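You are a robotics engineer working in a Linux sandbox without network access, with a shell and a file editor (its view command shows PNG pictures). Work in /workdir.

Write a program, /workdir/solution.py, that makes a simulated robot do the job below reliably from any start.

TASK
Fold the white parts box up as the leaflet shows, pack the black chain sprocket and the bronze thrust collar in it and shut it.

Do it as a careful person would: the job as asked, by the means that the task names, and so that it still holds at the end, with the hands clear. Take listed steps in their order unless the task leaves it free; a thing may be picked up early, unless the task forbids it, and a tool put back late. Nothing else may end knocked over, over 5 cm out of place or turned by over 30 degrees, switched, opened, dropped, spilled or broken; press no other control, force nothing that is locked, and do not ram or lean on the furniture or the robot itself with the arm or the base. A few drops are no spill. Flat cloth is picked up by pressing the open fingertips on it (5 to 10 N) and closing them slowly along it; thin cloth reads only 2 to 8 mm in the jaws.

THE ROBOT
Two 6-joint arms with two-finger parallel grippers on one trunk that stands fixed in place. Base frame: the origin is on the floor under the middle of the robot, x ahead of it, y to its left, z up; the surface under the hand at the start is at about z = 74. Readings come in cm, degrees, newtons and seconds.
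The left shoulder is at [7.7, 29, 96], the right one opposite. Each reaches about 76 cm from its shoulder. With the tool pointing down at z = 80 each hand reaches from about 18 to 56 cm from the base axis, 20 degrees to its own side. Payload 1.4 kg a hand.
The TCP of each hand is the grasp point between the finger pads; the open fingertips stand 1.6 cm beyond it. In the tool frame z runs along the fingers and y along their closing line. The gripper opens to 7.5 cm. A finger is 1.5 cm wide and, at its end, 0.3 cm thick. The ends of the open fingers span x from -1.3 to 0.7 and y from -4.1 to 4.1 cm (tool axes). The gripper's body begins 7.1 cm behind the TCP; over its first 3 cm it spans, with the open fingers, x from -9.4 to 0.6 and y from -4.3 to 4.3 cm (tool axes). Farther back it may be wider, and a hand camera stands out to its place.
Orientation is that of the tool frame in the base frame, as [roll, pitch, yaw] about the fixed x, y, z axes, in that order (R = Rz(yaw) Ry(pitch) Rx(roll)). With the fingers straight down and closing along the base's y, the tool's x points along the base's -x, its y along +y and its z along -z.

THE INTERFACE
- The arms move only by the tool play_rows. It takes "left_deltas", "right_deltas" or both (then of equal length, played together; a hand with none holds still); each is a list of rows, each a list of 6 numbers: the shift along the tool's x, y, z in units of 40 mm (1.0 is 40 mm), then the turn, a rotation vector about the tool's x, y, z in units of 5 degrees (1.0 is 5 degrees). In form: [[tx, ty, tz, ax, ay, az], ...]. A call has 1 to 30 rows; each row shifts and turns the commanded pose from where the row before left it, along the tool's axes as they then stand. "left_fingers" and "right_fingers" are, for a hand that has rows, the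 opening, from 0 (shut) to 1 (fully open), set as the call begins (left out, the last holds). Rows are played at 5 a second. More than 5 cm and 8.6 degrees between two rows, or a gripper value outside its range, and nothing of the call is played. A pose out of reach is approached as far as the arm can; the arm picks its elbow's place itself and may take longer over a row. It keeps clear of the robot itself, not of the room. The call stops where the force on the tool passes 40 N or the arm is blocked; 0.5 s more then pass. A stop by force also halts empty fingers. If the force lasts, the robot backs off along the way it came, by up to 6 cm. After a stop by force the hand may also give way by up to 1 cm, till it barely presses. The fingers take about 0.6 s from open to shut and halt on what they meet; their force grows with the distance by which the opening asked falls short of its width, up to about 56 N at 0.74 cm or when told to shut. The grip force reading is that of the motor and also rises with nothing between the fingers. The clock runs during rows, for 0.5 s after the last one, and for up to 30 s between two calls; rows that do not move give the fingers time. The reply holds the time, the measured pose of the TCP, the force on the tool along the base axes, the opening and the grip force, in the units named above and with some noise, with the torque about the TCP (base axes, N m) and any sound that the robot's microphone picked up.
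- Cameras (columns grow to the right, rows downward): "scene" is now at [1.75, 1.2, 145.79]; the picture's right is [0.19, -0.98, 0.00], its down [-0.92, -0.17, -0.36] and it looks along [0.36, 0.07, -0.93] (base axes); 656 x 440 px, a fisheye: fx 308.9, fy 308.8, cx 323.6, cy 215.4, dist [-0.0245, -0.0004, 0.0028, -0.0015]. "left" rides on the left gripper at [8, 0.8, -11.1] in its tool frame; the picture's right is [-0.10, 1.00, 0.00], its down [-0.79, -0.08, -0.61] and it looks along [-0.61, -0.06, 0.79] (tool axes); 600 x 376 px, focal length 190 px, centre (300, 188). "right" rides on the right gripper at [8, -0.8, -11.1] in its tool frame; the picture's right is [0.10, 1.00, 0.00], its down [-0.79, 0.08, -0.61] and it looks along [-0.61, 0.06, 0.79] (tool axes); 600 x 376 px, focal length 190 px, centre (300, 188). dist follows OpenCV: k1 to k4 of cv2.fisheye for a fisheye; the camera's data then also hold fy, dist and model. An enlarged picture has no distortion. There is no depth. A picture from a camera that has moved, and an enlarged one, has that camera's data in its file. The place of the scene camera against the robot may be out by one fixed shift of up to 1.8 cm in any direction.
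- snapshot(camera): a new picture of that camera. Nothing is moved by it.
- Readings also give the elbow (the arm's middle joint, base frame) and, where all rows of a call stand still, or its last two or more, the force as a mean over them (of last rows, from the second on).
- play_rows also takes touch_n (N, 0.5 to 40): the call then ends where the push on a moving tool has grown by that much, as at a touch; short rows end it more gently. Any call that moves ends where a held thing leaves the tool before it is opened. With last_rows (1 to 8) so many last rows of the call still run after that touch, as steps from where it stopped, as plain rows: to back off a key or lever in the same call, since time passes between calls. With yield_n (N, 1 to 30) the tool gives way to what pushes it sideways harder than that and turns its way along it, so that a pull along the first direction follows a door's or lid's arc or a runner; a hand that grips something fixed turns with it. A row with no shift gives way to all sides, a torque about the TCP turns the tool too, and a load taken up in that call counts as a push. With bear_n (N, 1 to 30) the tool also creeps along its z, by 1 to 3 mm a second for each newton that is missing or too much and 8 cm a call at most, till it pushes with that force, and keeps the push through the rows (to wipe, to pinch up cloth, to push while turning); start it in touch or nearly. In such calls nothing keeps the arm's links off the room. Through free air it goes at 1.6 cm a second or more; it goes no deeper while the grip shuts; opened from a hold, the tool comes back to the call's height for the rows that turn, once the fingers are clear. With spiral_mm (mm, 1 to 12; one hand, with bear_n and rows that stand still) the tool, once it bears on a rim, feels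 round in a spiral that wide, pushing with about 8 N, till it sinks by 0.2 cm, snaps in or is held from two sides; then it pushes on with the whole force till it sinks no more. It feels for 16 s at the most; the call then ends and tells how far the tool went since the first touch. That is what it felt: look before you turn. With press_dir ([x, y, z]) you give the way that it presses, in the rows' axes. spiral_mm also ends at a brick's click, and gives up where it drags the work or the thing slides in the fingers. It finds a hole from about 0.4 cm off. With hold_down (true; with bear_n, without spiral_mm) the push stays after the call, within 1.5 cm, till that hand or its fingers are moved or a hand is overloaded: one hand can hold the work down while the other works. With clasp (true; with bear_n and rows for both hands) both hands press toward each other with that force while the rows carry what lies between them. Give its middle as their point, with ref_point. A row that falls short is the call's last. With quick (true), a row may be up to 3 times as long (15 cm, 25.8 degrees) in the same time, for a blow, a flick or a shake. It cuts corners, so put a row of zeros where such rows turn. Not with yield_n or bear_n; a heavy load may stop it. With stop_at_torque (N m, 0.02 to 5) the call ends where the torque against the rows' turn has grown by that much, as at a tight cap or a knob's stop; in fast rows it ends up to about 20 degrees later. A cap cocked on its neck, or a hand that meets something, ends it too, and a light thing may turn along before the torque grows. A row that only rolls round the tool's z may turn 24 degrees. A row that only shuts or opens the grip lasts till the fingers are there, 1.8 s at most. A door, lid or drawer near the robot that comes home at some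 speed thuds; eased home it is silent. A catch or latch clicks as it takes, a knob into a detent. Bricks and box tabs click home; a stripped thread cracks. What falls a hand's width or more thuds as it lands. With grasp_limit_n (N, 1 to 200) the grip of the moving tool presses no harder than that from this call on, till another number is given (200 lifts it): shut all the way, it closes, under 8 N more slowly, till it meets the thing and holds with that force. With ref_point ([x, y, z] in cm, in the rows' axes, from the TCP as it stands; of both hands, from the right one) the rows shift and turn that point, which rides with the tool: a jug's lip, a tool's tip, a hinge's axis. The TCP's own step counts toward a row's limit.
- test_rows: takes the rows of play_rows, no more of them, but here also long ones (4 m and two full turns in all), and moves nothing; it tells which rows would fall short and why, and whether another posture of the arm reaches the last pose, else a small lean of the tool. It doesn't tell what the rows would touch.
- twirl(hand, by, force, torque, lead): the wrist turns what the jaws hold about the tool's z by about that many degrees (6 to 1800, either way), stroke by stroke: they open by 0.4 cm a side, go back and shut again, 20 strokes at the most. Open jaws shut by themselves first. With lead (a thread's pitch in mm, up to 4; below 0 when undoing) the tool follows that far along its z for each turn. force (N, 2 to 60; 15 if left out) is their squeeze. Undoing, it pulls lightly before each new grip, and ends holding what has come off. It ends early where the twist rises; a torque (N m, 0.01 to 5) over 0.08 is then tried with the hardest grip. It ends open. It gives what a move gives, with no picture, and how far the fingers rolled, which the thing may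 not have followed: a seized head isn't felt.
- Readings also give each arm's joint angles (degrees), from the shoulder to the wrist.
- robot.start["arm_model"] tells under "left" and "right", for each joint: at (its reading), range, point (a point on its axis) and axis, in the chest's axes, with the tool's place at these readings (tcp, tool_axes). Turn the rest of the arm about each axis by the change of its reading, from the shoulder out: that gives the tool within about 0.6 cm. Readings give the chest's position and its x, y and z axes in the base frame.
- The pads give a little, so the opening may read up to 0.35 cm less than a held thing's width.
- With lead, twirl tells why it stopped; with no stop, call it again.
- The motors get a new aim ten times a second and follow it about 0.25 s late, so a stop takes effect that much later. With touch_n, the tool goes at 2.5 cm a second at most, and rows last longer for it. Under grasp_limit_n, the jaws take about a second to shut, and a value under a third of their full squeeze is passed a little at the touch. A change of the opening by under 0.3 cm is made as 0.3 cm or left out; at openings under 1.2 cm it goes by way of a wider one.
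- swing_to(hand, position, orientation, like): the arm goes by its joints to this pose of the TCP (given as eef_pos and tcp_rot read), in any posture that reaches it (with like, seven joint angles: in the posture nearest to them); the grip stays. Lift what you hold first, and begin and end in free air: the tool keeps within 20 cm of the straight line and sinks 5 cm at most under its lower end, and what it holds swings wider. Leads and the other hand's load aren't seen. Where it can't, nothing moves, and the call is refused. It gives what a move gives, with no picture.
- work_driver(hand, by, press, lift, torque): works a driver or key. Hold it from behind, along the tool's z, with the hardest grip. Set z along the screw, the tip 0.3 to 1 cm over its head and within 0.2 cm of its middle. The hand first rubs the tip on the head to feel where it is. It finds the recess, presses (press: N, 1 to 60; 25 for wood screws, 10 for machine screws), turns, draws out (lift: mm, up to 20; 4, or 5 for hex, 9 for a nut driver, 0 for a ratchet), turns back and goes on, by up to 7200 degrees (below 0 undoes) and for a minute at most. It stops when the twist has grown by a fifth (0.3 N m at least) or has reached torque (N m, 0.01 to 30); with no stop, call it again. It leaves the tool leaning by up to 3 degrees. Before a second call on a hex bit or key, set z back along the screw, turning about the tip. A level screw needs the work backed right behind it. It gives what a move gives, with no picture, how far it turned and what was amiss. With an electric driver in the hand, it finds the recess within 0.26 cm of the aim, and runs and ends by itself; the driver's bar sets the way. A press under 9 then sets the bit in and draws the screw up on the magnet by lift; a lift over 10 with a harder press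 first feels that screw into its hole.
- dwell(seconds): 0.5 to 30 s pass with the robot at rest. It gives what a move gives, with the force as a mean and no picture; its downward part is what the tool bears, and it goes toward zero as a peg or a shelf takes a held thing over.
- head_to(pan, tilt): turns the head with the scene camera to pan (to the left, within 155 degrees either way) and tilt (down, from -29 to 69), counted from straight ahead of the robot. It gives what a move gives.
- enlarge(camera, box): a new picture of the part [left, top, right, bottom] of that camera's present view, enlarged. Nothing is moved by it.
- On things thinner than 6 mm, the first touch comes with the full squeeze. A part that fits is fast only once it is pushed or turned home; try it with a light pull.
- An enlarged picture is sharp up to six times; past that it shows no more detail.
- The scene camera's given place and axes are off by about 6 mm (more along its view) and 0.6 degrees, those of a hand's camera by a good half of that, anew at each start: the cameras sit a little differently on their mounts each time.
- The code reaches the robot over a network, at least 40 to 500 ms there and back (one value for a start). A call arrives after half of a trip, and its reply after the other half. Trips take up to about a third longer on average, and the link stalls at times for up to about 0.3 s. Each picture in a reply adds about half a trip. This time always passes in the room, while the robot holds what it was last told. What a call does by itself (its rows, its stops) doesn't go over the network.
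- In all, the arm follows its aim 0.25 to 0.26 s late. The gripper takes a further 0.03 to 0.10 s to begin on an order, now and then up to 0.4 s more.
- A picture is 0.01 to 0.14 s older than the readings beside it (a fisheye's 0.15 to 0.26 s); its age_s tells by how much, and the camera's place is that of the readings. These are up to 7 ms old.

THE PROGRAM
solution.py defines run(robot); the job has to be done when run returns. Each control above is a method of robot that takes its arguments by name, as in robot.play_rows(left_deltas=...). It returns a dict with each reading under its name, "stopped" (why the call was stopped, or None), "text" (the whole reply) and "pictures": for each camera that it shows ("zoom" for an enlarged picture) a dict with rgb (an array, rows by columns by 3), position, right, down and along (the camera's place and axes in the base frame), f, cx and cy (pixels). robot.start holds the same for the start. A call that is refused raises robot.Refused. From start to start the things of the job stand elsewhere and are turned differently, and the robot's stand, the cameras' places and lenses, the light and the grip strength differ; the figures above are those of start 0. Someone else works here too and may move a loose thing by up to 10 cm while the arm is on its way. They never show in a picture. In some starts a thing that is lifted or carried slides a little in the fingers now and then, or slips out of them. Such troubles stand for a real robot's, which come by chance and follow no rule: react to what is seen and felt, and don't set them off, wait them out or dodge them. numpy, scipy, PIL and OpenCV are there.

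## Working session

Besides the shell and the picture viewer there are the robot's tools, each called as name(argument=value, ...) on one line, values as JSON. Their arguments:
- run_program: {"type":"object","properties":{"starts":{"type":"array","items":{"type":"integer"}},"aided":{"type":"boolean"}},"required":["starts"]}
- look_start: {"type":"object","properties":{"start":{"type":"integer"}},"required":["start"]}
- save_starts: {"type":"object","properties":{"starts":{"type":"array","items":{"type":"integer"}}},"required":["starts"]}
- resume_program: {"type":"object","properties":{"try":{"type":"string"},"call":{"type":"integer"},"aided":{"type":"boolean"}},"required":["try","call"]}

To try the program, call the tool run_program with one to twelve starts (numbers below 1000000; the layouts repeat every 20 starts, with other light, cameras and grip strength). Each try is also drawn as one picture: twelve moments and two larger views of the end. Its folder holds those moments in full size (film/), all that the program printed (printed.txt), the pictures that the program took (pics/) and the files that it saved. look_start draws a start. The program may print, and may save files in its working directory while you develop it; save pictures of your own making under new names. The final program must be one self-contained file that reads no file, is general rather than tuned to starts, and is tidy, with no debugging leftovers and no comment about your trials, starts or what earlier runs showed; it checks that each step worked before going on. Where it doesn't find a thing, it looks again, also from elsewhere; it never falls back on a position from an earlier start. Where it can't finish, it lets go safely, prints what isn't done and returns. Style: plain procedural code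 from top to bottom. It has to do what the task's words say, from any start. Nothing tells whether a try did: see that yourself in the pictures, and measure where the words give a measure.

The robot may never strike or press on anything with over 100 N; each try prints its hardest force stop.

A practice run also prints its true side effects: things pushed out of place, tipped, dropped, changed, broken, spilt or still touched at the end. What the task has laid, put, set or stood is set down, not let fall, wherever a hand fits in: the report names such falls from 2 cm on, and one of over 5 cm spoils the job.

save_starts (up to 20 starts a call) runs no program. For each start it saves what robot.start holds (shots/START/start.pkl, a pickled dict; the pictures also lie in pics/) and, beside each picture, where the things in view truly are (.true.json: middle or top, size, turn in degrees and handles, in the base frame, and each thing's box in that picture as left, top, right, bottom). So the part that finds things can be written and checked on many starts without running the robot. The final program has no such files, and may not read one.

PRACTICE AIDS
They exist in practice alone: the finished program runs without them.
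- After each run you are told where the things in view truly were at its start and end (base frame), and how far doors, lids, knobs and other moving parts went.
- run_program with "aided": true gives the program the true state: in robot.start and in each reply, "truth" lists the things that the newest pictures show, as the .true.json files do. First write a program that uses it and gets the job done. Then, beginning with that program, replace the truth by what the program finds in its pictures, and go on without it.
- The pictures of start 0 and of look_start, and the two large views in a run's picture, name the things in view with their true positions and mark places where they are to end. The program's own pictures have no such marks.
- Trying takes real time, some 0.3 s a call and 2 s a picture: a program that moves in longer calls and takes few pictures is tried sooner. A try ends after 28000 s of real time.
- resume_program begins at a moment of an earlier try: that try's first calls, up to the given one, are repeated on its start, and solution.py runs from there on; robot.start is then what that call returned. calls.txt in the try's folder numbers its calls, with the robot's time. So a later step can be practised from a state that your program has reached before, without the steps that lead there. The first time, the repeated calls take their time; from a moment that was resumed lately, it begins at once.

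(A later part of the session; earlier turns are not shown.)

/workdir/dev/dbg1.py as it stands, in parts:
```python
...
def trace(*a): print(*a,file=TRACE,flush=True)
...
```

```bash
cd /workdir; cat > tmp/roll.sh <<'E'
#!/bin/bash
a=$(grep -n "CHECKPOINT 7" runs/$1_start$2/trace.txt | cut -d: -f1); b=$(grep -n "CHECKPOINT 8" runs/$1_start$2/trace.txt | cut -d: -f1)
sed -n "$a,${b:-\$}p" runs/$1_start$2/trace.txt | grep -v "park:\|rise:\|travel:\|touch_down:\|let_go" | sed 's/  */ /g; s/e[-+]+=[0-9]* //g; s/\[ /[/g; s/ \]/]/g; s/\. / /g; s/\.\]/]/g' | cut -c1-${3:-165}
E
chmod +x tmp/roll.sh; tmp/roll.sh 113 156
```

```text
== 653 #291 CHECKPOINT 7 s-=76 e--=86 s+=78 e+-=86 B[37.1, -0.6, 74.2],12,0
 look 34 #293 l ok=True 149/0.94 dpose [-1 0] 0.3 {} 0.1s inner=21 s-=76 e--=86 s+=78 e+-=86 B[37.1, -0.6, 74.2],12,0
#294 carry:4 l [-8 0 3.2] d [-0 0.1 0.3] F [-0 -1 2] op 7.45 g 0 inner=21 s-=76 e--=86 s+=78 e+-=86 B[37.1, -0.6, 74.2],12,0
#295 carry:5 l [-8 0 3.2] d [0.3 0.2 0.2] F [-2 2 4] op 0.20 g 60 inner=21 s-=88 e--=86 s+=78 e+-=86 B[37.2, -0.7, 74.1],12,0
#296 carry:9 l [-8 0 3.2] d [0.8 0.1 0.2] F [3 -4 1] op 0.20 g 60 inner=21 s-=88 e--=86 s+=78 e+-=86 B[38.0, -0.1, 74.2],-3,0
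#297 carry:10 l [-8 0 3.2] d [0.5 0.5 -0.1] F [2 -4 -1] op 4.00 g 0 inner=21 s-=76 e--=86 s+=78 e+-=86 B[38.0, -0.1, 74.2],-3,0
== 667 #297 carry [36.5 0 -0.1] inner=21 s-=76 e--=86 s+=78 e+-=86 B[38.0, -0.1, 74.2],-3,0
#298 shift_box:23 l [-8 0 9] d [0.5 0.7 -0.3] F [0 -0 -3] op 4.00 g 0 inner=21 s-=76 e--=86 s+=78 e+-=86 B[38.0, -0.1, 74.2],-3,0
 look 35 #299 l ok=True 158/0.97 dpose [-1 0.3] -0.3 {} 0.3s inner=21 s-=76 e--=86 s+=78 e+-=86 B[38.0, -0.1, 74.2],-3,0
 look 36 #302 r ok=True 229/0.95 dpose [-1 0.2] -0.3 {} 0.1s inner=21 s-=76 e--=86 s+=78 e+-=86 B[38.0, -0.1, 74.2],-3,0
 look 37 #305 l ok=True 150/0.95 dpose [-0.9 0.2] -0.4 {} 0.2s inner=21 s-=76 e--=86 s+=78 e+-=86 B[38.0, -0.1, 74.2],-3,0
#308 hold_sides:7 l [0.3 5.6 6] d [-0.6 -0.2 -0.1] F [0 1 15] op 6.50 g 0 inner=21 s-=80 e--=86 s+=80 e+-=86 B[38.0, -0.1, 74.1],-3,0
#309 hold_sides:7 l [0.3 5.6 5.6] d [-0.6 -0.2 -0.1] F [-1 1 16] op 5.60 g 0 inner=21 s-=85 e--=86 s+=84 e+-=86 B[38.0, -0.1, 74.1],-3,0
#310 hold_sides:7 l [0.3 5.6 5.2] d [-0.6 -0.1 -0.1] F [-1 1 16] op 4.61 g 0 inner=21 s-=90 e--=86 s+=88 e+-=86 B[38.0, -0.1, 74.1],-3,0
#311 raise_front:5 r [-0 -22.4 5.5] d [-0.1 -0.5 -0.1] F [-4 1 2] op 0.00 g 43 inner=21 s-=90 e--=86 s+=88 e+-=86 B[38.0, -0.1, 74.1],-3,0
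#312 raise_front:6 r [-0 -18.4 0.5] d [-0.2 -0.1 0] F [0 -3 3] op 0.00 g 44 inner=22 s-=90 e--=86 s+=88 e+-=86 B[38.0, -0.1, 74.1],-3,0
#313 raise_front:8 r [-5.6 -8.9 9.8] d [-0 -0.4 -0.2] F [3 -2 -1] op 0.00 g 44 front=65 top=8 inner=35 back=3 s-=90 e--=88 s+=88 e+-=87 B[38.0, -0.1, 74.5],-4,3
#314 raise_front:10 r [-5.6 -9.9 9] d [0.1 -0.6 -0.3] F [-0 -1 3] op 2.48 g 0 front=67 top=6 inner=32 back=3 s-=90 e--=88 s+=88 e+-=87 B[38.0, -0.1, 74.5],-4,3
#315 raise_front:10 r [-5.6 -10.8 8.2] d [0.1 -0.6 -0.3] F [1 -1 2] op 4.99 g 0 front=68 top=6 inner=31 back=2 s-=90 e--=88 s+=88 e+-=88 B[38.0, -0.1, 74.5],-4,2
#316 roll_over:9 r [-5.6 -6.8 7.5] d [-0.2 -0.7 -0.3] F [-4 -6 3] op 4.99 g 0 front=90 top=10 inner=37 back=2 s-=90 e--=90 s+=88 e+-=90 B[38.0, -0.1, 74.4],-4,2
#317 roll_over:9 r [-5.6 -5.9 5.9] d [-0.1 -0.8 -0.2] F [-3 -5 4] op 5.58 g 0 front=90 top=20 inner=52 s-=90 e--=90 s+=88 e+-=90 B[37.9, 0.0, 74.1],-4,0
#318 roll_over:9 r [-5.6 -6.3 4.3] d [-0.1 -0.1 0.1] F [-4 -3 5] op 5.99 g 0 front=90 top=25 inner=74 s-=90 e--=90 s+=88 e+-=90 B[37.9, 0.0, 74.1],-4,0
#319 roll_over:9 r [-5.6 -6.6 3.4] d [0.1 0.2 -0.2] F [-4 -1 4] op 5.71 g 1 front=90 top=24 inner=97 s-=90 e--=90 s+=88 e+-=90 B[37.9, 0.0, 74.1],-4,0
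#320 roll_over:9 r [-5.6 -6.8 3] d [0.4 0.2 -0.6] F [-5 -1 3] op 5.20 g 1 front=87 top=23 inner=113 s-=90 e--=90 s+=88 e+-=89 B[37.9, 0.0, 74.1],-4,0
#321 roll_over:9 r [-5.6 -7 2.9] d [0.3 0.5 -0.1] F [-6 -3 6] op 4.63 g 1 front=90 top=21 inner=115 s-=91 e--=90 s+=88 e+-=90 B[37.9, 0.0, 74.1],-4,0
#322 roll_over:9 r [-5.6 -7 2.8] d [0.4 0.5 0.1] F [-5 -3 6] op 3.64 g 1 front=90 top=21 inner=121 s-=91 e--=90 s+=88 e+-=90 B[37.9, 0.0, 74.1],-4,0
FORCED ABORT
#323 snap_tabs:4 r [-5.6 -7.3 2.6] d [0.4 0.5 0.1] F [-5 -4 3] op 1.87 g 9 front=90 top=33 inner=129 s-=91 e--=90 s+=88 e+-=90 B[37.9, 0.0, 74.1],-4,0
#324 snap_tabs:5 r [4.8 -7.3 6] d [0.4 0.2 0.6] F [-1 -2 4] op 1.26 g 10 front=90 top=48 inner=125 s-=91 e--=90 s+=88 e+-=90 B[37.9, 0.0, 74.1],-4,0
#325 snap_tabs:5 r [-5.6 -7.3 2.3] d [0.5 0.2 0.3] F [-0 -2 5] op 3.04 g 0 front=90 top=41 inner=119 s-=91 e--=90 s+=88 e+-=90 B[37.9, 0.0, 74.1],-4,0
#326 unroll:3 r [-5.6 -7 2.8] d [0.5 0.1 0.1] F [5 4 0] op 3.64 g 0 front=88 top=36 inner=112 s-=91 e--=90 s+=88 e+-=89 B[37.9, 0.0, 74.1],-4,0
#327 unroll:3 r [-5.6 -7 2.9] d [0.4 0 0.1] F [5 3 1] op 4.64 g 0 front=86 top=34 inner=105 s-=91 e--=90 s+=88 e+-=89 B[37.9, 0.0, 74.1],-4,0
#328 unroll:3 r [-5.6 -6.8 3] d [-0 0.1 -0.1] F [5 3 -2] op 5.26 g 1 front=85 top=31 inner=102 s-=91 e--=89 s+=88 e+-=89 B[37.9, 0.0, 74.1],-4,0
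#329 unroll:3 r [-5.6 -6.6 3.4] d [-0.2 -0.1 -0.1] F [4 2 -3] op 5.74 g 0 front=81 top=29 inner=95 s-=91 e--=89 s+=88 e+-=89 B[37.9, 0.0, 74.1],-4,0
#330 unroll:3 r [-5.6 -6.3 4.3] d [-0.3 -0.4 -0.3] F [3 2 -1] op 6.07 g 1 front=60 top=22 inner=80 s-=91 e--=88 s+=88 e+-=87 B[37.9, 0.0, 74.1],-4,0
#331 unroll:5 r [-5.2 -9.3 5.1] d [-0.1 -0.2 -0.2] F [3 2 -2] op 7.47 g 0 front=47 top=22 inner=72 s-=91 e--=88 s+=88 e+-=86 B[37.9, 0.2, 74.1],-4,0
#332 unroll:6 r [-3.9 -12.6 9.9] d [0.1 -0.2 -0.2] F [-0 1 -2] op 7.47 g 0 front=46 top=21 inner=70 s-=91 e--=88 s+=88 e+-=86 B[37.9, 0.2, 74.1],-4,0
#333 roll_over:15 l [0.3 5.6 5.6] d [-0.7 -0.3 -0.1] F [0 -1 -2] op 4.70 g 0 front=46 top=21 inner=70 s-=89 e--=86 s+=85 e+-=86 B[37.9, 0.2, 74.1],-4,0
#334 roll_over:16 l [0.3 5.6 9.5] d [-0.2 -0.5 0.2] F [-0 -1 -3] op 4.70 g 0 front=46 top=21 inner=70 s-=76 e--=86 s+=78 e+-=86 B[37.9, 0.2, 74.2],-4,0
PRINT #335 the tabs haven't clicked; trying again
 look 38 #340 s ok=True 224/0.85 dpose [-1 0] -0.3 {'front': -3.9, 'top': 35.1, 'inner': -34.3} 11.8s front=46 top=21 inner=70 e--=86 e+-=86 B[37.9, 0.2, 74.2],-4,0
 look 39 #344 r ok=True 196/0.92 dpose [-0.9 0.1] -0.2 {'top': 35.0, 'inner': -34.0} 0.9s front=46 top=21 inner=70 s-=76 e--=86 s+=78 e+-=86 B[37.9, 0.2, 74.2],-4,0
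 look 40 #347 l ok=True 151/0.86 dpose [-0.9 0] -0.2 {'top': 35.0, 'inner': -34.0} 0.1s front=46 top=21 inner=70 s-=76 e--=86 s+=78 e+-=86 B[37.9, 0.2, 74.2],-4,0
#350 hold_sides:7 l [0.3 5.6 6] d [-0.7 -0.3 -0.1] F [0 1 16] op 6.50 g 0 front=46 top=21 inner=70 s-=79 e--=86 s+=79 e+-=86 B[37.9, 0.2, 74.1],-4,0
#351 hold_sides:7 l [0.3 5.6 5.6] d [-0.7 -0.3 -0.1] F [-1 1 16] op 5.62 g 0 front=46 top=21 inner=70 s-=84 e--=86 s+=83 e+-=86 B[37.9, 0.2, 74.1],-4,0
#352 hold_sides:7 l [0.3 5.6 5.2] d [-0.7 -0.1 -0.1] F [-0 1 16] op 4.61 g 0 front=46 top=21 inner=70 s-=89 e--=86 s+=87 e+-=86 B[37.9, 0.2, 74.1],-4,0
#353 raise_front:5 r [-3.6 -15.2 10.5] d [-0.1 -0.1 -0] F [-1 1 1] op 5.98 g 0 front=46 top=21 inner=70 s-=89 e--=86 s+=87 e+-=86 B[37.9, 0.2, 74.1],-4,0
#354 raise_front:6 r [-3.6 -11.2 5.5] d [-0.1 0.1 0.1] F [-4 -2 3] op 5.98 g 0 front=50 top=21 inner=72 s-=89 e--=86 s+=87 e+-=86 B[37.9, 0.2, 74.1],-4,0
#355 raise_front:8 r [-5.6 -8 5] d [-0.1 -0 -0] F [2 -0 2] op 5.98 g 0 front=59 top=25 inner=85 s-=89 e--=87 s+=87 e+-=86 B[37.9, 0.2, 74.1],-4,0
#356 roll_over:9 r [-5.6 -6.3 4.3] d [-0.2 -0.5 -0.8] F [-3 -2 1] op 5.98 g 0 front=52 top=22 inner=73 s-=89 e--=87 s+=87 e+-=86 B[37.9, 0.2, 74.1],-4,0
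#357 roll_over:9 r [-5.6 -6.6 3.4] d [0.3 -0.5 -1] F [-5 -2 2] op 5.98 g 0 front=52 top=22 inner=75 s-=89 e--=87 s+=87 e+-=86 B[37.9, 0.2, 74.1],-4,0
#358 roll_over:9 r [-5.6 -6.8 3] d [0.6 -1 -1.2] F [-6 -4 4] op 5.33 g 10 front=51 top=18 inner=93 s-=89 e--=87 s+=86 e+-=86 B[38.1, 0.1, 74.1],-3,0
#359 roll_over:9 r [-5.6 -7 2.9] d [1.2 -1.4 -1.3] F [-8 -6 5] op 5.27 g 58 front=55 top=18 inner=97 s-=90 e--=87 s+=86 e+-=86 B[38.4, -0.2, 74.2],-1,0
#360 roll_over:9 r [-5.6 -7 2.8] d [1.3 -1.2 -1.2] F [-6 -6 4] op 5.26 g 58 front=60 top=17 inner=97 s-=90 e--=88 s+=87 e+-=86 B[38.5, -0.2, 74.1],-1,0
#361 snap_tabs:4 r [-5.6 -7.3 2.6] d [1.4 -0.7 -1.1] F [-5 -5 3] op 5.29 g 19 front=68 top=18 inner=95 s-=90 e--=88 s+=87 e+-=87 B[38.5, -0.2, 74.1],-1,0
#362 snap_tabs:8 r [4.8 -7.3 6] d [0.9 0.2 -0] F [-0 -3 16] op 5.29 g 20 front=68 top=19 inner=95 s-=90 e--=88 s+=87 e+-=87 B[38.5, -0.2, 74.1],-1,0
#363 snap_tabs:8 r [4.8 -7.3 6] d [0.9 0.2 -0.1] F [-2 -2 17] op 5.29 g 20 front=67 top=20 inner=95 s-=90 e--=88 s+=87 e+-=87 B[38.5, -0.2, 74.1],-1,0
#364 snap_tabs:8 r [4.8 -7.3 6] d [1 0.2 -0.2] F [-4 -3 23] op 5.29 g 20 front=67 top=20 inner=95 s-=90 e--=88 s+=87 e+-=87 B[38.5, -0.2, 74.1],-1,0
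#365 snap_tabs:8 r [4.8 -7.3 6] d [0.9 0.2 -0.2] F [-4 -3 23] op 5.29 g 19 front=67 top=20 inner=95 s-=90 e--=88 s+=87 e+-=87 B[38.5, -0.2, 74.1],-1,0
#366 snap_tabs:8 r [4.8 -7.3 6] d [0.9 0.2 -0.2] F [-3 -5 24] op 5.27 g 30 front=67 top=20 inner=96 s-=90 e--=88 s+=88 e+-=87 B[38.5, -0.2, 74.1],-1,0
#367 snap_tabs:8 r [4.8 -7.3 6] d [0.9 0.2 -0.2] F [-2 -4 24] op 5.27 g 29 front=66 top=21 inner=96 s-=90 e--=88 s+=88 e+-=87 B[38.5, -0.2, 74.1],-1,0
#368 snap_tabs:8 r [4.8 -7.3 6] d [0.9 0.1 -0.4] F [-4 -3 27] op 5.27 g 18 front=66 top=21 inner=96 s-=90 e--=88 s+=88 e+-=87 B[38.5, -0.2, 74.1],-1,0
#369 snap_tabs:8 r [4.8 -7.3 6] d [0.9 0.1 -0.4] F [-2 -3 26] op 5.27 g 19 front=66 top=22 inner=96 s-=91 e--=88 s+=88 e+-=88 B[38.5, -0.2, 74.1],-1,0
#370 snap_tabs:8 r [4.8 -7.3 6] d [0.8 -0 -0.5] F [-1 -1 25] op 5.27 g 47 front=65 top=22 inner=96 s-=91 e--=89 s+=89 e+-=88 B[38.5, -0.2, 74.1],-1,0
#371 snap_tabs:8 r [4.8 -7.3 6] d [0.8 -0 -0.5] F [-0 -1 24] op 5.27 g 47 front=65 top=22 inner=96 s-=91 e--=89 s+=89 e+-=88 B[38.5, -0.2, 74.1],-1,0
#372 snap_tabs:8 r [4.8 -7.3 6] d [1 0 -0] F [-4 -4 7] op 5.26 g 60 front=65 top=22 inner=96 s-=91 e--=89 s+=89 e+-=88 B[38.5, -0.2, 74.2],-1,0
#373 snap_tabs:8 r [4.8 -7.3 6] d [1 -0 -0.2] F [-5 -5 16] op 5.26 g 60 front=65 top=22 inner=97 s-=91 e--=89 s+=89 e+-=88 B[38.5, -0.2, 74.1],-1,0
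#374 snap_tabs:8 r [4.8 -7.3 6] d [0.8 -0.1 -0.7] F [2 -2 28] op 5.27 g 31 front=64 top=23 inner=96 s-=91 e--=89 s+=90 e+-=88 B[38.5, -0.2, 74.1],-1,0
#375 snap_tabs:8 r [4.8 -7.3 6] d [0.8 -0.2 -0.8] F [0 -2 27] op 5.27 g 31 front=64 top=23 inner=96 s-=91 e--=89 s+=90 e+-=88 B[38.5, -0.2, 74.1],-1,0
#376 snap_tabs:8 r [4.8 -7.3 6] d [0.8 -0.2 -0.8] F [-1 -1 27] op 5.27 g 48 front=64 top=23 inner=97 s-=91 e--=89 s+=90 e+-=88 B[38.5, -0.2, 74.1],-1,0
#377 snap_tabs:8 r [4.8 -7.3 6] d [0.7 -0.2 -0.8] F [-1 -2 28] op 5.27 g 47 front=64 top=23 inner=97 s-=92 e--=89 s+=90 e+-=88 B[38.5, -0.2, 74.1],-1,0
#378 snap_tabs:8 r [4.8 -7.3 6] d [1 -0.1 -0.1] F [-5 -3 8] op 5.26 g 60 front=64 top=23 inner=97 s-=92 e--=89 s+=90 e+-=88 B[38.5, -0.2, 74.2],-1,0
#379 snap_tabs:8 r [4.8 -7.3 6] d [1 -0.1 -0.2] F [2 -0 16] op 5.26 g 59 front=64 top=23 inner=97 s-=91 e--=89 s+=90 e+-=88 B[38.5, -0.2, 74.1],-1,0
#380 snap_tabs:8 r [4.8 -7.3 6] d [0.8 -0.1 -0.7] F [1 -1 27] op 5.27 g 31 front=64 top=23 inner=97 s-=91 e--=89 s+=90 e+-=88 B[38.5, -0.2, 74.1],-1,0
#381 snap_tabs:8 r [4.8 -7.3 6] d [0.8 -0.1 -0.7] F [-0 -0 27] op 5.27 g 31 front=64 top=23 inner=97 s-=92 e--=89 s+=90 e+-=88 B[38.5, -0.2, 74.1],-1,0
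#382 snap_tabs:8 r [4.8 -7.3 6] d [0.8 -0.1 -0.8] F [-0 -1 27] op 5.27 g 48 front=64 top=23 inner=97 s-=92 e--=89 s+=90 e+-=88 B[38.5, -0.2, 74.1],-1,0
#383 snap_tabs:8 r [4.8 -7.3 6] d [0.8 -0.2 -0.8] F [-1 -1 28] op 5.26 g 47 front=64 top=23 inner=97 s-=92 e--=89 s+=90 e+-=88 B[38.5, -0.2, 74.1],-1,0
#384 snap_tabs:8 r [4.8 -7.3 6] d [1 -0.1 -0.1] F [-2 -2 8] op 5.26 g 60 front=64 top=23 inner=97 s-=92 e--=89 s+=90 e+-=88 B[38.5, -0.2, 74.2],-1,0
#385 snap_tabs:8 r [4.8 -7.3 6] d [1 -0.1 -0.2] F [0 -1 15] op 5.26 g 60 front=64 top=23 inner=97 s-=92 e--=89 s+=90 e+-=88 B[38.5, -0.2, 74.1],-1,0
#386 snap_tabs:8 r [4.8 -7.3 6] d [0.8 -0.2 -0.7] F [2 -0 28] op 5.27 g 31 front=64 top=23 inner=97 s-=92 e--=89 s+=90 e+-=88 B[38.5, -0.2, 74.1],-1,0
#387 snap_tabs:8 r [4.8 -7.3 6] d [0.8 -0.2 -0.8] F [-1 -1 27] op 5.27 g 31 front=64 top=23 inner=97 s-=92 e--=89 s+=90 e+-=88 B[38.5, -0.2, 74.1],-1,0
#388 snap_tabs:8 r [4.8 -7.3 6] d [0.8 -0.2 -0.8] F [-1 -2 27] op 5.27 g 48 front=64 top=23 inner=97 s-=92 e--=89 s+=90 e+-=88 B[38.5, -0.2, 74.1],-1,0
#389 snap_tabs:8 r [4.8 -7.3 6] d [0.8 -0.2 -0.8] F [-1 -1 28] op 5.26 g 47 front=64 top=23 inner=97 s-=92 e--=89 s+=90 e+-=88 B[38.5, -0.2, 74.1],-1,0
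#390 snap_tabs:8 r [4.8 -7.3 6] d [1 -0.1 -0.1] F [-4 -4 8] op 5.26 g 60 front=64 top=23 inner=97 s-=92 e--=89 s+=90 e+-=88 B[38.5, -0.2, 74.2],-1,0
#391 snap_tabs:8 r [4.8 -7.3 6] d [1 -0.1 -0.2] F [-2 -2 16] op 5.26 g 60 front=64 top=23 inner=97 s-=92 e--=89 s+=90 e+-=88 B[38.5, -0.2, 74.1],-1,0
#392 snap_tabs:8 r [4.8 -7.3 6] d [0.8 -0.2 -0.9] F [-2 -4 28] op 5.27 g 30 front=64 top=23 inner=97 s-=92 e--=89 s+=90 e+-=88 B[38.5, -0.2, 74.1],-1,0
#393 snap_tabs:8 r [4.8 -7.3 6] d [0.8 -0.2 -0.9] F [-2 -3 27] op 5.27 g 31 front=64 top=23 inner=97 s-=92 e--=89 s+=90 e+-=88 B[38.5, -0.2, 74.1],-1,0
#394 snap_tabs:8 r [4.8 -7.3 6] d [0.8 -0.1 -0.9] F [-4 -4 27] op 5.26 g 47 front=64 top=23 inner=97 s-=92 e--=89 s+=90 e+-=88 B[38.5, -0.2, 74.1],-1,0
#395 snap_tabs:8 r [4.8 -7.3 6] d [0.8 -0.1 -0.9] F [-4 -4 27] op 5.26 g 47 front=64 top=23 inner=97 s-=92 e--=89 s+=90 e+-=88 B[38.5, -0.2, 74.1],-1,0
#396 snap_tabs:8 r [4.8 -7.3 6] d [1 -0.1 -0.1] F [-3 -3 8] op 5.26 g 60 front=64 top=23 inner=97 s-=92 e--=89 s+=90 e+-=89 B[38.5, -0.2, 74.2],-1,0
#397 snap_tabs:8 r [4.8 -7.3 6] d [1 -0.1 -0.2] F [-2 -3 17] op 5.26 g 60 front=64 top=23 inner=97 s-=92 e--=89 s+=90 e+-=88 B[38.6, -0.2, 74.1],-1,0
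#398 snap_tabs:8 r [4.8 -7.3 6] d [0.8 -0.2 -0.7] F [0 0 28] op 5.27 g 30 front=64 top=23 inner=97 s-=92 e--=89 s+=90 e+-=88 B[38.6, -0.2, 74.1],-1,0
#399 snap_tabs:8 r [4.8 -7.3 6] d [0.7 -0.2 -0.8] F [-2 -2 28] op 5.27 g 31 front=64 top=23 inner=97 s-=92 e--=89 s+=90 e+-=88 B[38.6, -0.2, 74.1],-1,0
#400 snap_tabs:8 r [4.8 -7.3 6] d [0.8 -0.2 -0.9] F [-2 -3 28] op 5.26 g 48 front=64 top=23 inner=97 s-=92 e--=89 s+=90 e+-=88 B[38.6, -0.2, 74.1],-1,0
#401 snap_tabs:8 r [4.8 -7.3 6] d [0.8 -0.2 -0.9] F [-4 -2 28] op 5.26 g 48 front=64 top=23 inner=97 s-=92 e--=89 s+=90 e+-=88 B[38.6, -0.2, 74.1],-1,0
#402 snap_tabs:11 r [4.8 -7.3 6] d [1.1 -0.1 -0.1] F [-6 -4 6] op 5.26 g 48 front=64 top=23 inner=97 s-=92 e--=89 s+=90 e+-=89 B[38.6, -0.2, 74.2],-1,0
#403 snap_tabs:12 r [-5.6 -7.3 2.3] d [1.5 -1.1 -1] F [-5 -4 3] op 5.26 g 60 front=64 top=23 inner=97 s-=92 e--=89 s+=90 e+-=88 B[38.6, -0.2, 74.2],-1,0
#404 unroll:3 r [-5.6 -7 2.8] d [1.5 -0.9 -1] F [2 1 -1] op 5.26 g 60 front=63 top=15 inner=96 s-=92 e--=89 s+=90 e+-=88 B[38.6, -0.2, 74.2],-1,0
#405 unroll:3 r [-5.6 -7 2.9] d [1.6 -1 -0.9] F [3 -1 0] op 5.26 g 60 front=59 top=13 inner=96 s-=92 e--=89 s+=90 e+-=88 B[38.7, -0.2, 74.2],-1,0
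#406 unroll:3 r [-5.6 -6.8 3] d [1.1 -0.9 -0.8] F [5 1 -1] op 5.33 g 10 front=56 top=13 inner=92 s-=92 e--=89 s+=90 e+-=88 B[38.4, -0.3, 74.1],-2,0
#407 unroll:3 r [-5.6 -6.6 3.4] d [-0.1 -0.5 -0.5] F [4 2 -2] op 5.83 g 1 front=58 top=21 inner=73 s-=92 e--=89 s+=90 e+-=88 B[38.4, -0.3, 74.2],-2,0
#408 unroll:3 r [-5.6 -6.3 4.3] d [-0.2 -1 -0.8] F [3 1 -1] op 5.87 g 2 front=56 top=20 inner=72 s-=92 e--=89 s+=90 e+-=88 B[38.4, -0.3, 74.2],-2,0
#409 unroll:5 r [-5.2 -9.3 5.1] d [0.2 -0.4 -0.1] F [4 1 -2] op 7.45 g 0 front=51 top=20 inner=72 s-=92 e--=89 s+=90 e+-=87 B[38.4, -0.3, 74.2],-2,0
#410 unroll:6 r [-3.9 -12.6 9.9] d [-0 -0.1 -0.2] F [-1 0 -4] op 7.45 g 0 front=50 top=20 inner=72 s-=92 e--=89 s+=90 e+-=87 B[38.4, -0.3, 74.2],-2,0
< truncated lines 106-167 >
...--=89 s+=90 e+-=88 B[39.2, -1.0, 74.1],2,0
#484 unroll:3 r [-5.6 -6.8 3] d [1 -1 -0.7] F [7 1 -2] op 5.33 g 10 front=59 top=12 inner=91 s-=92 e--=89 s+=90 e+-=88 B[38.8, -1.2, 74.2],0,0
#485 unroll:3 r [-5.6 -6.6 3.4] d [-0.2 -0.7 -0.6] F [4 2 -2] op 5.83 g 1 front=59 top=20 inner=73 s-=92 e--=89 s+=90 e+-=88 B[38.8, -1.2, 74.2],0,0
#486 unroll:3 r [-5.6 -6.3 4.3] d [-0.3 -1.2 -1] F [5 -0 -2] op 5.87 g 2 front=57 top=20 inner=72 s-=92 e--=89 s+=90 e+-=88 B[38.8, -1.2, 74.2],0,1
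#487 unroll:5 r [-5.2 -9.3 5.1] d [-0 -0.3 -0.2] F [4 0 -2] op 7.45 g 0 front=52 top=20 inner=72 s-=92 e--=89 s+=90 e+-=88 B[38.8, -1.2, 74.2],0,1
#488 unroll:6 r [-3.9 -12.6 9.9] d [-0.1 -0.2 -0.2] F [0 1 -3] op 7.45 g 0 front=52 top=20 inner=72 s-=92 e--=89 s+=90 e+-=88 B[38.8, -1.2, 74.2],0,0
#489 roll_over:15 l [0.3 5.6 5.6] d [-0.5 0 -0.3] F [-1 0 -2] op 4.70 g 0 front=52 top=20 inner=72 s-=87 e--=86 s+=88 e+-=86 B[38.8, -1.2, 74.1],0,0
#490 roll_over:16 l [0.3 5.6 9.5] d [0 -0.1 0.1] F [-1 0 -2] op 4.70 g 0 front=52 top=20 inner=72 s-=76 e--=86 s+=78 e+-=86 B[38.8, -1.2, 74.2],0,0
PRINT #491 the tabs haven't clicked; trying again
 look 44 #496 s ok=True 225/0.87 dpose [-0.9 0.1] -0.2 {'front': -3.9, 'top': 15.0, 'inner': -13.7, 'e-+': 17.8, 'e++': 14.4} 9.8s front=52 top=20 inner=72 e--=86 e+
 look 45 #500 r ok=True 170/0.85 dpose [-0.9 0.1] -0.1 {'top': 15.2, 'inner': -13.1, 'e-+': 17.8, 'e++': 14.3} 1.9s front=52 top=20 inner=72 s-=76 e--=86 s+=78 e+-=8
 look 46 #503 l ok=True 142/0.68 dpose [-0.9 0] -0.4 {'top': 14.9, 'inner': -13.6, 'e-+': 17.8, 'e++': 14.3} 0.2s front=52 top=20 inner=72 s-=76 e--=86 s+=78 e+-=86 
#506 hold_sides:7 l [0.3 5.6 6] d [-1 -0 -0.4] F [-1 1 15] op 6.50 g 0 front=52 top=20 inner=72 s-=81 e--=86 s+=80 e+-=86 B[38.6, -1.2, 74.2],0,0
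#507 hold_sides:7 l [0.3 5.6 5.6] d [-0.9 0.3 -0.4] F [-2 3 18] op 5.60 g 0 front=52 top=20 inner=72 back=2 s-=85 e--=86 s+=84 e+-=86 B[38.6, -1.2, 74.4],0,2
#508 hold_sides:7 l [0.3 5.6 5.2] d [-0.8 0.9 -0.7] F [-0 3 18] op 4.57 g 0 front=51 top=20 inner=72 back=4 s-=91 e--=88 s+=89 e+-=86 B[38.6, -1.2, 74.6],0,4
#509 raise_front:5 r [-4 -14.3 10.7] d [0.2 -0.1 0.1] F [-1 0 3] op 5.96 g 0 front=51 top=20 inner=72 back=4 s-=91 e--=88 s+=89 e+-=86 B[38.6, -1.2, 74.6],0,4
#510 raise_front:6 r [-4 -10.3 5.7] d [-0.1 -0 0.3] F [-1 -1 4] op 5.96 g 0 front=59 top=22 inner=77 back=4 s-=91 e--=88 s+=89 e+-=87 B[38.6, -1.3, 74.6],0,4
#511 raise_front:8 r [-5.6 -7.9 5] d [0.1 0 0.3] F [4 -0 0] op 5.96 g 0 front=64 top=26 inner=87 back=4 s-=91 e--=88 s+=89 e+-=88 B[38.6, -1.3, 74.6],0,3
#512 roll_over:9 r [-5.6 -6.3 4.3] d [0.2 -0.3 -0.6] F [-5 -3 1] op 5.96 g 0 front=51 top=22 inner=74 back=3 s-=91 e--=88 s+=89 e+-=87 B[38.6, -1.3, 74.5],0,3
#513 roll_over:9 r [-5.6 -6.6 3.4] d [0.5 -0.4 -0.9] F [-4 -1 2] op 5.96 g 0 front=49 top=23 inner=80 back=3 s-=91 e--=88 s+=89 e+-=87 B[38.6, -1.3, 74.5],0,3
#514 roll_over:9 r [-5.6 -6.8 3] d [1.3 -0.9 -1.4] F [-6 -4 2] op 5.29 g 8 front=54 top=16 inner=93 s-=92 e--=89 s+=91 e+-=88 B[39.0, -1.6, 74.2],2,0
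#515 roll_over:9 r [-5.6 -7 2.9] d [2.1 -1.3 -1.6] F [-8 -5 4] op 5.20 g 56 front=58 top=14 inner=97 s-=92 e--=89 s+=91 e+-=88 B[39.5, -1.9, 74.2],5,0
#516 roll_over:9 r [-5.6 -7 2.8] d [2.1 -1 -1.5] F [-8 -6 3] op 5.20 g 56 front=65 top=13 inner=97 s-=92 e--=89 s+=91 e+-=89 B[39.5, -1.9, 74.1],5,0
#517 snap_tabs:4 r [-5.6 -7.3 2.6] d [2.3 -0.6 -1.2] F [-9 -7 2] op 5.24 g 20 front=73 top=14 inner=96 s-=92 e--=89 s+=91 e+-=89 B[39.6, -1.9, 74.2],6,1
#518 snap_tabs:8 r [4.8 -7.3 6] d [1.6 0.1 -0.3] F [-0 -2 14] op 5.24 g 20 front=66 top=22 inner=98 s-=92 e--=89 s+=91 e+-=89 B[39.5, -1.9, 74.1],5,0
#519 snap_tabs:8 r [4.8 -7.3 6] d [1.6 0.1 -0.3] F [-1 -3 14] op 5.24 g 19 front=66 top=22 inner=98 s-=92 e--=89 s+=91 e+-=89 B[39.5, -1.9, 74.1],5,0
#520 snap_tabs:8 r [4.8 -7.3 6] d [1.6 0.1 -0.4] F [-4 -4 21] op 5.24 g 20 front=66 top=22 inner=98 s-=92 e--=89 s+=91 e+-=89 B[39.5, -1.9, 74.1],5,0
#521 snap_tabs:8 r [4.8 -7.3 6] d [1.6 0.1 -0.5] F [-3 -4 22] op 5.24 g 19 front=66 top=22 inner=98 s-=92 e--=89 s+=91 e+-=89 B[39.5, -1.8, 74.1],5,0
#522 snap_tabs:8 r [4.8 -7.3 6] d [1.6 0.1 -0.5] F [-5 -4 22] op 5.22 g 30 front=66 top=22 inner=98 s-=92 e--=89 s+=91 e+-=89 B[39.5, -1.8, 74.1],5,0
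#523 snap_tabs:8 r [4.8 -7.3 6] d [1.6 0.1 -0.5] F [-5 -4 21] op 5.22 g 29 front=66 top=22 inner=98 s-=92 e--=89 s+=91 e+-=89 B[39.6, -1.8, 74.1],5,0
#524 snap_tabs:8 r [4.8 -7.3 6] d [1.6 0.1 -0.5] F [-4 -4 26] op 5.24 g 18 front=66 top=22 inner=98 s-=92 e--=89 s+=91 e+-=89 B[39.6, -1.8, 74.1],5,0
#525 snap_tabs:8 r [4.8 -7.3 6] d [1.6 0.1 -0.5] F [-4 -4 26] op 5.24 g 18 front=66 top=22 inner=98 s-=92 e--=89 s+=91 e+-=89 B[39.6, -1.8, 74.1],5,0
#526 snap_tabs:8 r [4.8 -7.3 6] d [1.6 0.2 -0.5] F [-4 -4 25] op 5.20 g 47 front=66 top=22 inner=98 s-=92 e--=89 s+=91 e+-=89 B[39.6, -1.8, 74.1],5,0
#527 snap_tabs:8 r [4.8 -7.3 6] d [1.6 0.1 -0.5] F [-4 -5 25] op 5.20 g 47 front=66 top=22 inner=98 s-=92 e--=89 s+=91 e+-=89 B[39.6, -1.8, 74.1],5,0
#528 snap_tabs:8 r [4.8 -7.3 6] d [1.7 0.1 -0.1] F [-5 -4 7] op 5.20 g 59 front=67 top=21 inner=99 s-=92 e--=89 s+=91 e+-=89 B[39.6, -1.8, 74.2],5,0
#529 snap_tabs:8 r [4.8 -7.3 6] d [1.6 0.1 -0.3] F [-4 -4 14] op 5.20 g 59 front=67 top=21 inner=99 s-=92 e--=89 s+=91 e+-=89 B[39.6, -1.8, 74.1],5,0
#530 snap_tabs:8 r [4.8 -7.3 6] d [1.4 0 -0.9] F [0 -2 27] op 5.22 g 31 front=67 top=21 inner=98 s-=92 e--=89 s+=91 e+-=89 B[39.6, -1.8, 74.1],5,0
#531 snap_tabs:8 r [4.8 -7.3 6] d [1.4 0 -0.9] F [-0 -1 28] op 5.22 g 31 front=67 top=21 inner=98 s-=92 e--=89 s+=91 e+-=89 B[39.6, -1.8, 74.1],5,0
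#532 snap_tabs:8 r [4.8 -7.3 6] d [1.3 0 -0.9] F [-2 -3 25] op 5.20 g 48 front=67 top=21 inner=98 s-=92 e--=89 s+=91 e+-=89 B[39.6, -1.8, 74.1],5,0
#533 snap_tabs:8 r [4.8 -7.3 6] d [1.3 0 -0.9] F [-2 -3 26] op 5.20 g 47 front=67 top=21 inner=98 s-=92 e--=89 s+=91 e+-=89 B[39.6, -1.8, 74.1],5,0
#534 snap_tabs:8 r [4.8 -7.3 6] d [1.6 0.2 -0.2] F [-5 -4 7] op 5.20 g 60 front=67 top=21 inner=99 s-=92 e--=89 s+=91 e+-=89 B[39.6, -1.8, 74.2],5,0
#535 snap_tabs:8 r [4.8 -7.3 6] d [1.6 0.1 -0.3] F [-4 -5 15] op 5.20 g 59 front=67 top=21 inner=99 s-=92 e--=89 s+=91 e+-=89 B[39.6, -1.8, 74.1],5,0
#536 snap_tabs:8 r [4.8 -7.3 6] d [1.4 0 -0.9] F [0 -3 27] op 5.22 g 31 front=67 top=21 inner=99 s-=92 e--=89 s+=91 e+-=89 B[39.6, -1.8, 74.1],5,0
#537 snap_tabs:8 r [4.8 -7.3 6] d [1.4 0 -0.9] F [-1 -3 26] op 5.22 g 31 front=67 top=21 inner=99 s-=92 e--=89 s+=91 e+-=89 B[39.6, -1.8, 74.1],5,0
#538 snap_tabs:8 r [4.8 -7.3 6] d [1.3 0 -1] F [-3 -4 27] op 5.20 g 48 front=67 top=21 inner=99 s-=92 e--=89 s+=91 e+-=89 B[39.6, -1.8, 74.1],5,0
#539 snap_tabs:8 r [4.8 -7.3 6] d [1.3 0 -1] F [-4 -4 28] op 5.20 g 48 front=67 top=21 inner=99 s-=92 e--=89 s+=91 e+-=89 B[39.6, -1.8, 74.1],5,0
#540 snap_tabs:8 r [4.8 -7.3 6] d [1.6 0.2 -0.1] F [-4 -3 6] op 5.20 g 60 front=67 top=21 inner=99 s-=92 e--=89 s+=91 e+-=89 B[39.6, -1.8, 74.2],5,0
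#541 snap_tabs:8 r [4.8 -7.3 6] d [1.6 0.1 -0.3] F [-5 -5 15] op 5.20 g 60 front=67 top=21 inner=99 s-=92 e--=89 s+=91 e+-=89 B[39.6, -1.8, 74.1],5,0
#542 snap_tabs:8 r [4.8 -7.3 6] d [1.4 0 -0.9] F [-1 -2 26] op 5.22 g 30 front=67 top=21 inner=98 s-=92 e--=89 s+=91 e+-=89 B[39.6, -1.8, 74.1],5,0
#543 snap_tabs:8 r [4.8 -7.3 6] d [1.4 0 -0.9] F [-3 -2 27] op 5.22 g 31 front=67 top=21 inner=98 s-=92 e--=89 s+=91 e+-=89 B[39.6, -1.8, 74.1],5,0
#544 snap_tabs:8 r [4.8 -7.3 6] d [1.4 -0 -0.8] F [-1 -2 27] op 5.20 g 47 front=67 top=21 inner=99 s-=92 e--=89 s+=91 e+-=89 B[39.6, -1.8, 74.1],5,0
#545 snap_tabs:8 r [4.8 -7.3 6] d [1.4 0 -0.8] F [-2 -2 27] op 5.20 g 48 front=67 top=21 inner=99 s-=92 e--=89 s+=91 e+-=89 B[39.6, -1.8, 74.1],5,0
#546 snap_tabs:8 r [4.8 -7.3 6] d [1.7 0.1 -0.2] F [-3 -3 7] op 5.20 g 60 front=67 top=21 inner=99 s-=92 e--=89 s+=91 e+-=89 B[39.6, -1.8, 74.2],5,0
#547 snap_tabs:8 r [4.8 -7.3 6] d [1.7 0.1 -0.3] F [-1 -3 14] op 5.20 g 60 front=67 top=21 inner=99 s-=92 e--=89 s+=91 e+-=89 B[39.6, -1.8, 74.1],5,0
#548 snap_tabs:8 r [4.8 -7.3 6] d [1.3 -0 -1] F [-2 -3 27] op 5.22 g 31 front=67 top=21 inner=99 s-=92 e--=89 s+=91 e+-=89 B[39.6, -1.8, 74.1],5,0
#549 snap_tabs:8 r [4.8 -7.3 6] d [1.4 -0 -1] F [-4 -3 27] op 5.22 g 31 front=67 top=21 inner=99 s-=92 e--=89 s+=91 e+-=89 B[39.6, -1.8, 74.1],5,0
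#550 snap_tabs:8 r [4.8 -7.3 6] d [1.4 0 -0.9] F [-3 -3 27] op 5.20 g 47 front=67 top=21 inner=99 s-=92 e--=89 s+=91 e+-=89 B[39.6, -1.8, 74.1],5,0
#551 snap_tabs:8 r [4.8 -7.3 6] d [1.4 0 -0.9] F [-2 -4 26] op 5.20 g 47 front=67 top=21 inner=99 s-=92 e--=89 s+=91 e+-=89 B[39.6, -1.8, 74.1],5,0
#552 snap_tabs:8 r [4.8 -7.3 6] d [1.7 0.1 -0.1] F [-4 -4 7] op 5.20 g 60 front=67 top=21 inner=99 s-=92 e--=89 s+=91 e+-=89 B[39.6, -1.8, 74.2],5,0
#553 snap_tabs:8 r [4.8 -7.3 6] d [1.6 0.1 -0.3] F [0 -3 15] op 5.20 g 59 front=67 top=21 inner=99 s-=92 e--=89 s+=91 e+-=89 B[39.6, -1.8, 74.1],4,0
#554 snap_tabs:8 r [4.8 -7.3 6] d [1.4 0 -0.9] F [0 -2 27] op 5.22 g 31 front=67 top=21 inner=99 s-=92 e--=89 s+=91 e+-=89 B[39.6, -1.8, 74.1],4,0
#555 snap_tabs:8 r [4.8 -7.3 6] d [1.4 0 -0.9] F [-1 -2 27] op 5.22 g 31 front=67 top=21 inner=99 s-=92 e--=89 s+=91 e+-=89 B[39.6, -1.8, 74.1],4,0
#556 snap_tabs:8 r [4.8 -7.3 6] d [1.4 0.1 -0.8] F [-0 -1 28] op 5.20 g 47 front=67 top=21 inner=99 s-=92 e--=89 s+=91 e+-=89 B[39.6, -1.8, 74.1],4,0
#557 snap_tabs:8 r [4.8 -7.3 6] d [1.4 0.1 -0.8] F [-0 -2 27] op 5.20 g 48 front=67 top=21 inner=99 s-=92 e--=89 s+=91 e+-=89 B[39.6, -1.8, 74.1],4,0
#558 snap_tabs:11 r [4.8 -7.3 6] d [1.7 0.1 -0.1] F [-6 -5 5] op 5.20 g 47 front=67 top=21 inner=99 s-=92 e--=89 s+=91 e+-=89 B[39.7, -1.8, 74.2],4,0
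#559 snap_tabs:12 r [-5.6 -7.3 2.3] d [2.2 -1.1 -1.3] F [-3 -3 3] op 5.20 g 60 front=67 top=21 inner=99 s-=92 e--=89 s+=91 e+-=89 B[39.7, -1.8, 74.2],4,0
#560 unroll:3 r [-5.6 -7 2.8] d [2.3 -0.7 -1.1] F [2 0 0] op 5.20 g 60 front=67 top=10 inner=98 s-=92 e--=89 s+=91 e+-=89 B[39.7, -1.8, 74.3],5,1
#561 unroll:3 r [-5.6 -7 2.9] d [2.3 -0.8 -1.1] F [3 -1 -0] op 5.20 g 60 front=62 top=9 inner=98 s-=92 e--=89 s+=91 e+-=89 B[39.7, -1.8, 74.2],5,1
#562 unroll:3 r [-5.6 -6.8 3] d [0.3 -0.6 -0.6] F [7 1 1] op 5.36 g 8 front=63 top=16 inner=99 s-=92 e--=89 s+=91 e+-=89 B[39.6, -1.9, 74.2],4,1
#563 unroll:3 r [-5.6 -6.6 3.4] d [0.4 -0.8 -0.7] F [6 -0 -2] op 5.78 g 1 front=58 top=20 inner=80 s-=92 e--=89 s+=91 e+-=89 B[39.6, -1.9, 74.2],4,1
#564 unroll:3 r [-5.6 -6.3 4.3] d [-0.1 -0.9 -1] F [4 -1 -3] op 5.98 g 1 front=55 top=16 inner=76 back=2 s-=91 e--=88 s+=91 e+-=88 B[39.5, -1.9, 74.4],3,2
#565 unroll:5 r [-5.2 -9.3 5.1] d [-0.5 -0.4 -0.5] F [0 -0 -2] op 7.49 g 0 front=50 top=16 inner=73 back=2 s-=91 e--=88 s+=91 e+-=88 B[39.5, -1.9, 74.4],3,2
#566 unroll:6 r [-3.9 -12.6 9.9] d [-0.1 0 -0.2] F [1 0 -2] op 7.49 g 0 front=50 top=16 inner=73 back=2 s-=91 e--=88 s+=91 e+-=88 B[39.5, -1.9, 74.4],3,2
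#567 roll_over:15 l [0.3 5.6 5.6] d [-0.7 0.2 -0.3] F [3 0 -2] op 4.70 g 0 front=50 top=16 inner=73 s-=82 e--=86 s+=80 e+-=86 B[39.5, -1.9, 74.2],3,0
#568 roll_over:16 l [0.3 5.6 9.5] d [-0.1 -0.2 -0.1] F [-0 1 -2] op 4.70 g 0 front=50 top=16 inner=73 s-=76 e--=86 s+=78 e+-=86 B[39.5, -1.9, 74.2],3,0
PRINT #569 the tabs haven't clicked; trying again
 look 47 #574 s ok=True 231/0.85 dpose [-0.9 0.1] 0.5 {'front': -4.8, 'top': 19.2, 'inner': -16.9, 'e-+': 17.9, 'e++': 17.4} 10.5s front=50 top=16 inner=73 e--=86 e+
 look 48 #578 r ok=True 149/0.74 dpose [-1.2 -0.1] 0.7 {'front': -2.3, 'inner': -17.4, 'e-+': 17.8, 'e++': 17.4} 1.7s front=50 inner=73 s-=76 e--=86 s+=78 e+-=86 B[3
#579 carry:4 r [-8 -0 3.2] d [-0.3 0.5 0.2] F [1 -0 2] op 7.49 g 0 front=50 inner=73 s-=76 e--=86 s+=78 e+-=86 B[39.5, -1.9, 74.2],3,0
#580 carry:5 r [-8 -0 3.2] d [0.1 0.4 0.1] F [-1 -0 5] op 0.20 g 60 front=49 inner=73 s-=89 e--=86 s+=78 e+-=86 B[39.2, -1.8, 74.1],5,0
#581 carry:9 r [-8 -0 3.2] d [0.1 0.2 0.3] F [-2 -7 1] op 0.20 g 60 front=49 inner=73 s-=88 e--=86 s+=78 e+-=86 B[39.0, 0.0, 74.2],-4,0
#582 carry:10 r [-8 -0 3.2] d [0.1 0.2 0.3] F [-2 -5 1] op 4.00 g 0 front=49 inner=73 s-=76 e--=86 s+=78 e+-=86 B[39.0, 0.0, 74.2],-4,0
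== 1256 #582 carry [38 0 -0.1] front=49 inner=73 s-=76 e--=86 s+=78 e+-=86 B[39.0, 0.0, 74.2],-4,0
#583 shift_box:23 r [-8 -0 9] d [0 -0.3 -0.2] F [-0 -2 -3] op 4.00 g 0 front=49 inner=73 s-=76 e--=86 s+=78 e+-=86 B[39.0, 0.0, 74.2],-4,0
 look 49 #584 r ok=True 158/0.75 dpose [-1.1 -0.1] 0.0 {'front': -2.0, 'inner': -17.7, 'e-+': 17.6, 'e++': 17.2} 0.2s front=49 inner=73 s-=76 e--=86 s+=78 e+-=86 B[3
 look 50 #586 r ok=False 0/0.00 dpose [-1 5.7] -2.0 {'front': 6.8, 'inner': -2.6, 'e-+': 17.3, 'e++': 17.0} 0.2s front=41 inner=58 s-=76 e--=86 s+=78 e+-=86 B[38.9, 
 look 51 #588 r ok=False 0/0.00 dpose [-1 5.7] -2.0 {'front': 6.8, 'inner': -2.6, 'e-+': 17.3, 'e++': 17.0} 0.3s front=41 inner=58 s-=76 e--=86 s+=78 e+-=86 B[38.9, 
#589 look:6 r [-0 -15 10] d [-0.1 -0.3 -0.3] F [0 1 2] op 7.51 g 0 front=41 inner=58 s-=76 e--=86 s+=78 e+-=86 B[38.9, -5.8, 74.2],-2,0
PRINT #589 the box isn't seen; trying again
 look 52 #594 s ok=True 209/0.79 dpose [-0.9 0] -0.0 {'front': 6.8, 'inner': -2.7, 'e-+': 17.3} 0.3s front=41 inner=58 s-=76 e--=86 s+=78 e+-=86 B[38.9, -5.8, 74.2],
 look 53 #598 r ok=True 119/0.64 dpose [-1.1 -0.2] 0.1 {'front': 7.3, 'inner': -2.5, 'e-+': 17.3, 'e++': 17.0} 0.2s front=41 inner=58 s-=76 e--=86 s+=78 e+-=86 B[38.
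#599 carry:4 r [-8 -0 3.2] d [-0.3 0.1 -0] F [-1 -0 3] op 7.51 g 0 front=41 inner=58 s-=76 e--=86 s+=78 e+-=86 B[38.9, -5.8, 74.2],-2,0
#600 carry:5 r [-8 -0 3.2] d [0.2 0.1 -0] F [-1 -0 5] op 0.20 g 60 front=41 inner=58 s-=89 e--=86 s+=78 e+-=86 B[38.7, -5.7, 74.1],-1,0
#601 carry:9 r [-8 -0 3.2] d [0.4 -0.1 0.2] F [-4 -7 1] op 0.20 g 60 front=41 inner=58 s-=88 e--=86 s+=78 e+-=86 B[42.2, -2.9, 74.3],-10,1
#602 carry:10 r [-8 -0 3.2] d [0.4 -0.2 0.2] F [-2 -3 1] op 4.00 g 0 front=41 inner=58 s-=76 e--=86 s+=78 e+-=86 B[42.2, -3.0, 74.2],-10,0
== 1294 #602 carry [41 -3 -0.2] front=41 inner=58 s-=76 e--=86 s+=78 e+-=86 B[42.2, -3.0, 74.2],-10,0
#603 shift_box:23 r [-8 -0 9] d [0.3 -0.6 -0.4] F [-0 -1 -2] op 4.00 g 0 front=41 inner=58 s-=76 e--=86 s+=78 e+-=86 B[42.2, -3.0, 74.2],-10,0
 look 54 #604 r ok=True 99/0.58 dpose [-1 -0.2] 0.2 {'front': 6.6, 'inner': -2.6, 'e-+': 17.3, 'e++': 16.8} 0.3s front=41 inner=58 s-=76 e--=86 s+=78 e+-=86 B[42.2, 
 look 55 #606 r ok=False 0/0.00 dpose [0.1 6.9] -2.8 {'front': 16.1, 'e-+': 17.0, 'e++': 16.6} 0.2s front=32 inner=55 s-=76 e--=86 s+=78 e+-=85 B[41.1, -10.1, 74.2],
 look 56 #608 r ok=False 0/0.00 dpose [0.1 6.9] -2.8 {'front': 7.2, 'inner': -2.5, 'e-+': 17.0, 'e++': 16.6} 0.3s front=41 inner=58 s-=76 e--=86 s+=78 e+-=85 B[41.1,
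#609 look:6 r [-0 -15 10] d [-0.1 -0.1 -0.3] F [1 0 1] op 7.51 g 0 front=41 inner=58 s-=76 e--=86 s+=78 e+-=85 B[41.1, -10.1, 74.2],-7,0
PRINT #609 FAILED the box isn't seen
== 1312 #614 end front=41 inner=58 s-=76 e--=86 s+=78 e+-=85 B[41.1, -10.1, 74.2],-7,0
PRINT #614 1312 #614 end front=41 inner=58 s-=76 e--=86 s+=78 e+-=85 B[41.1, -10.1, 74.2],-7,0
PRINT #614 real 1324
```

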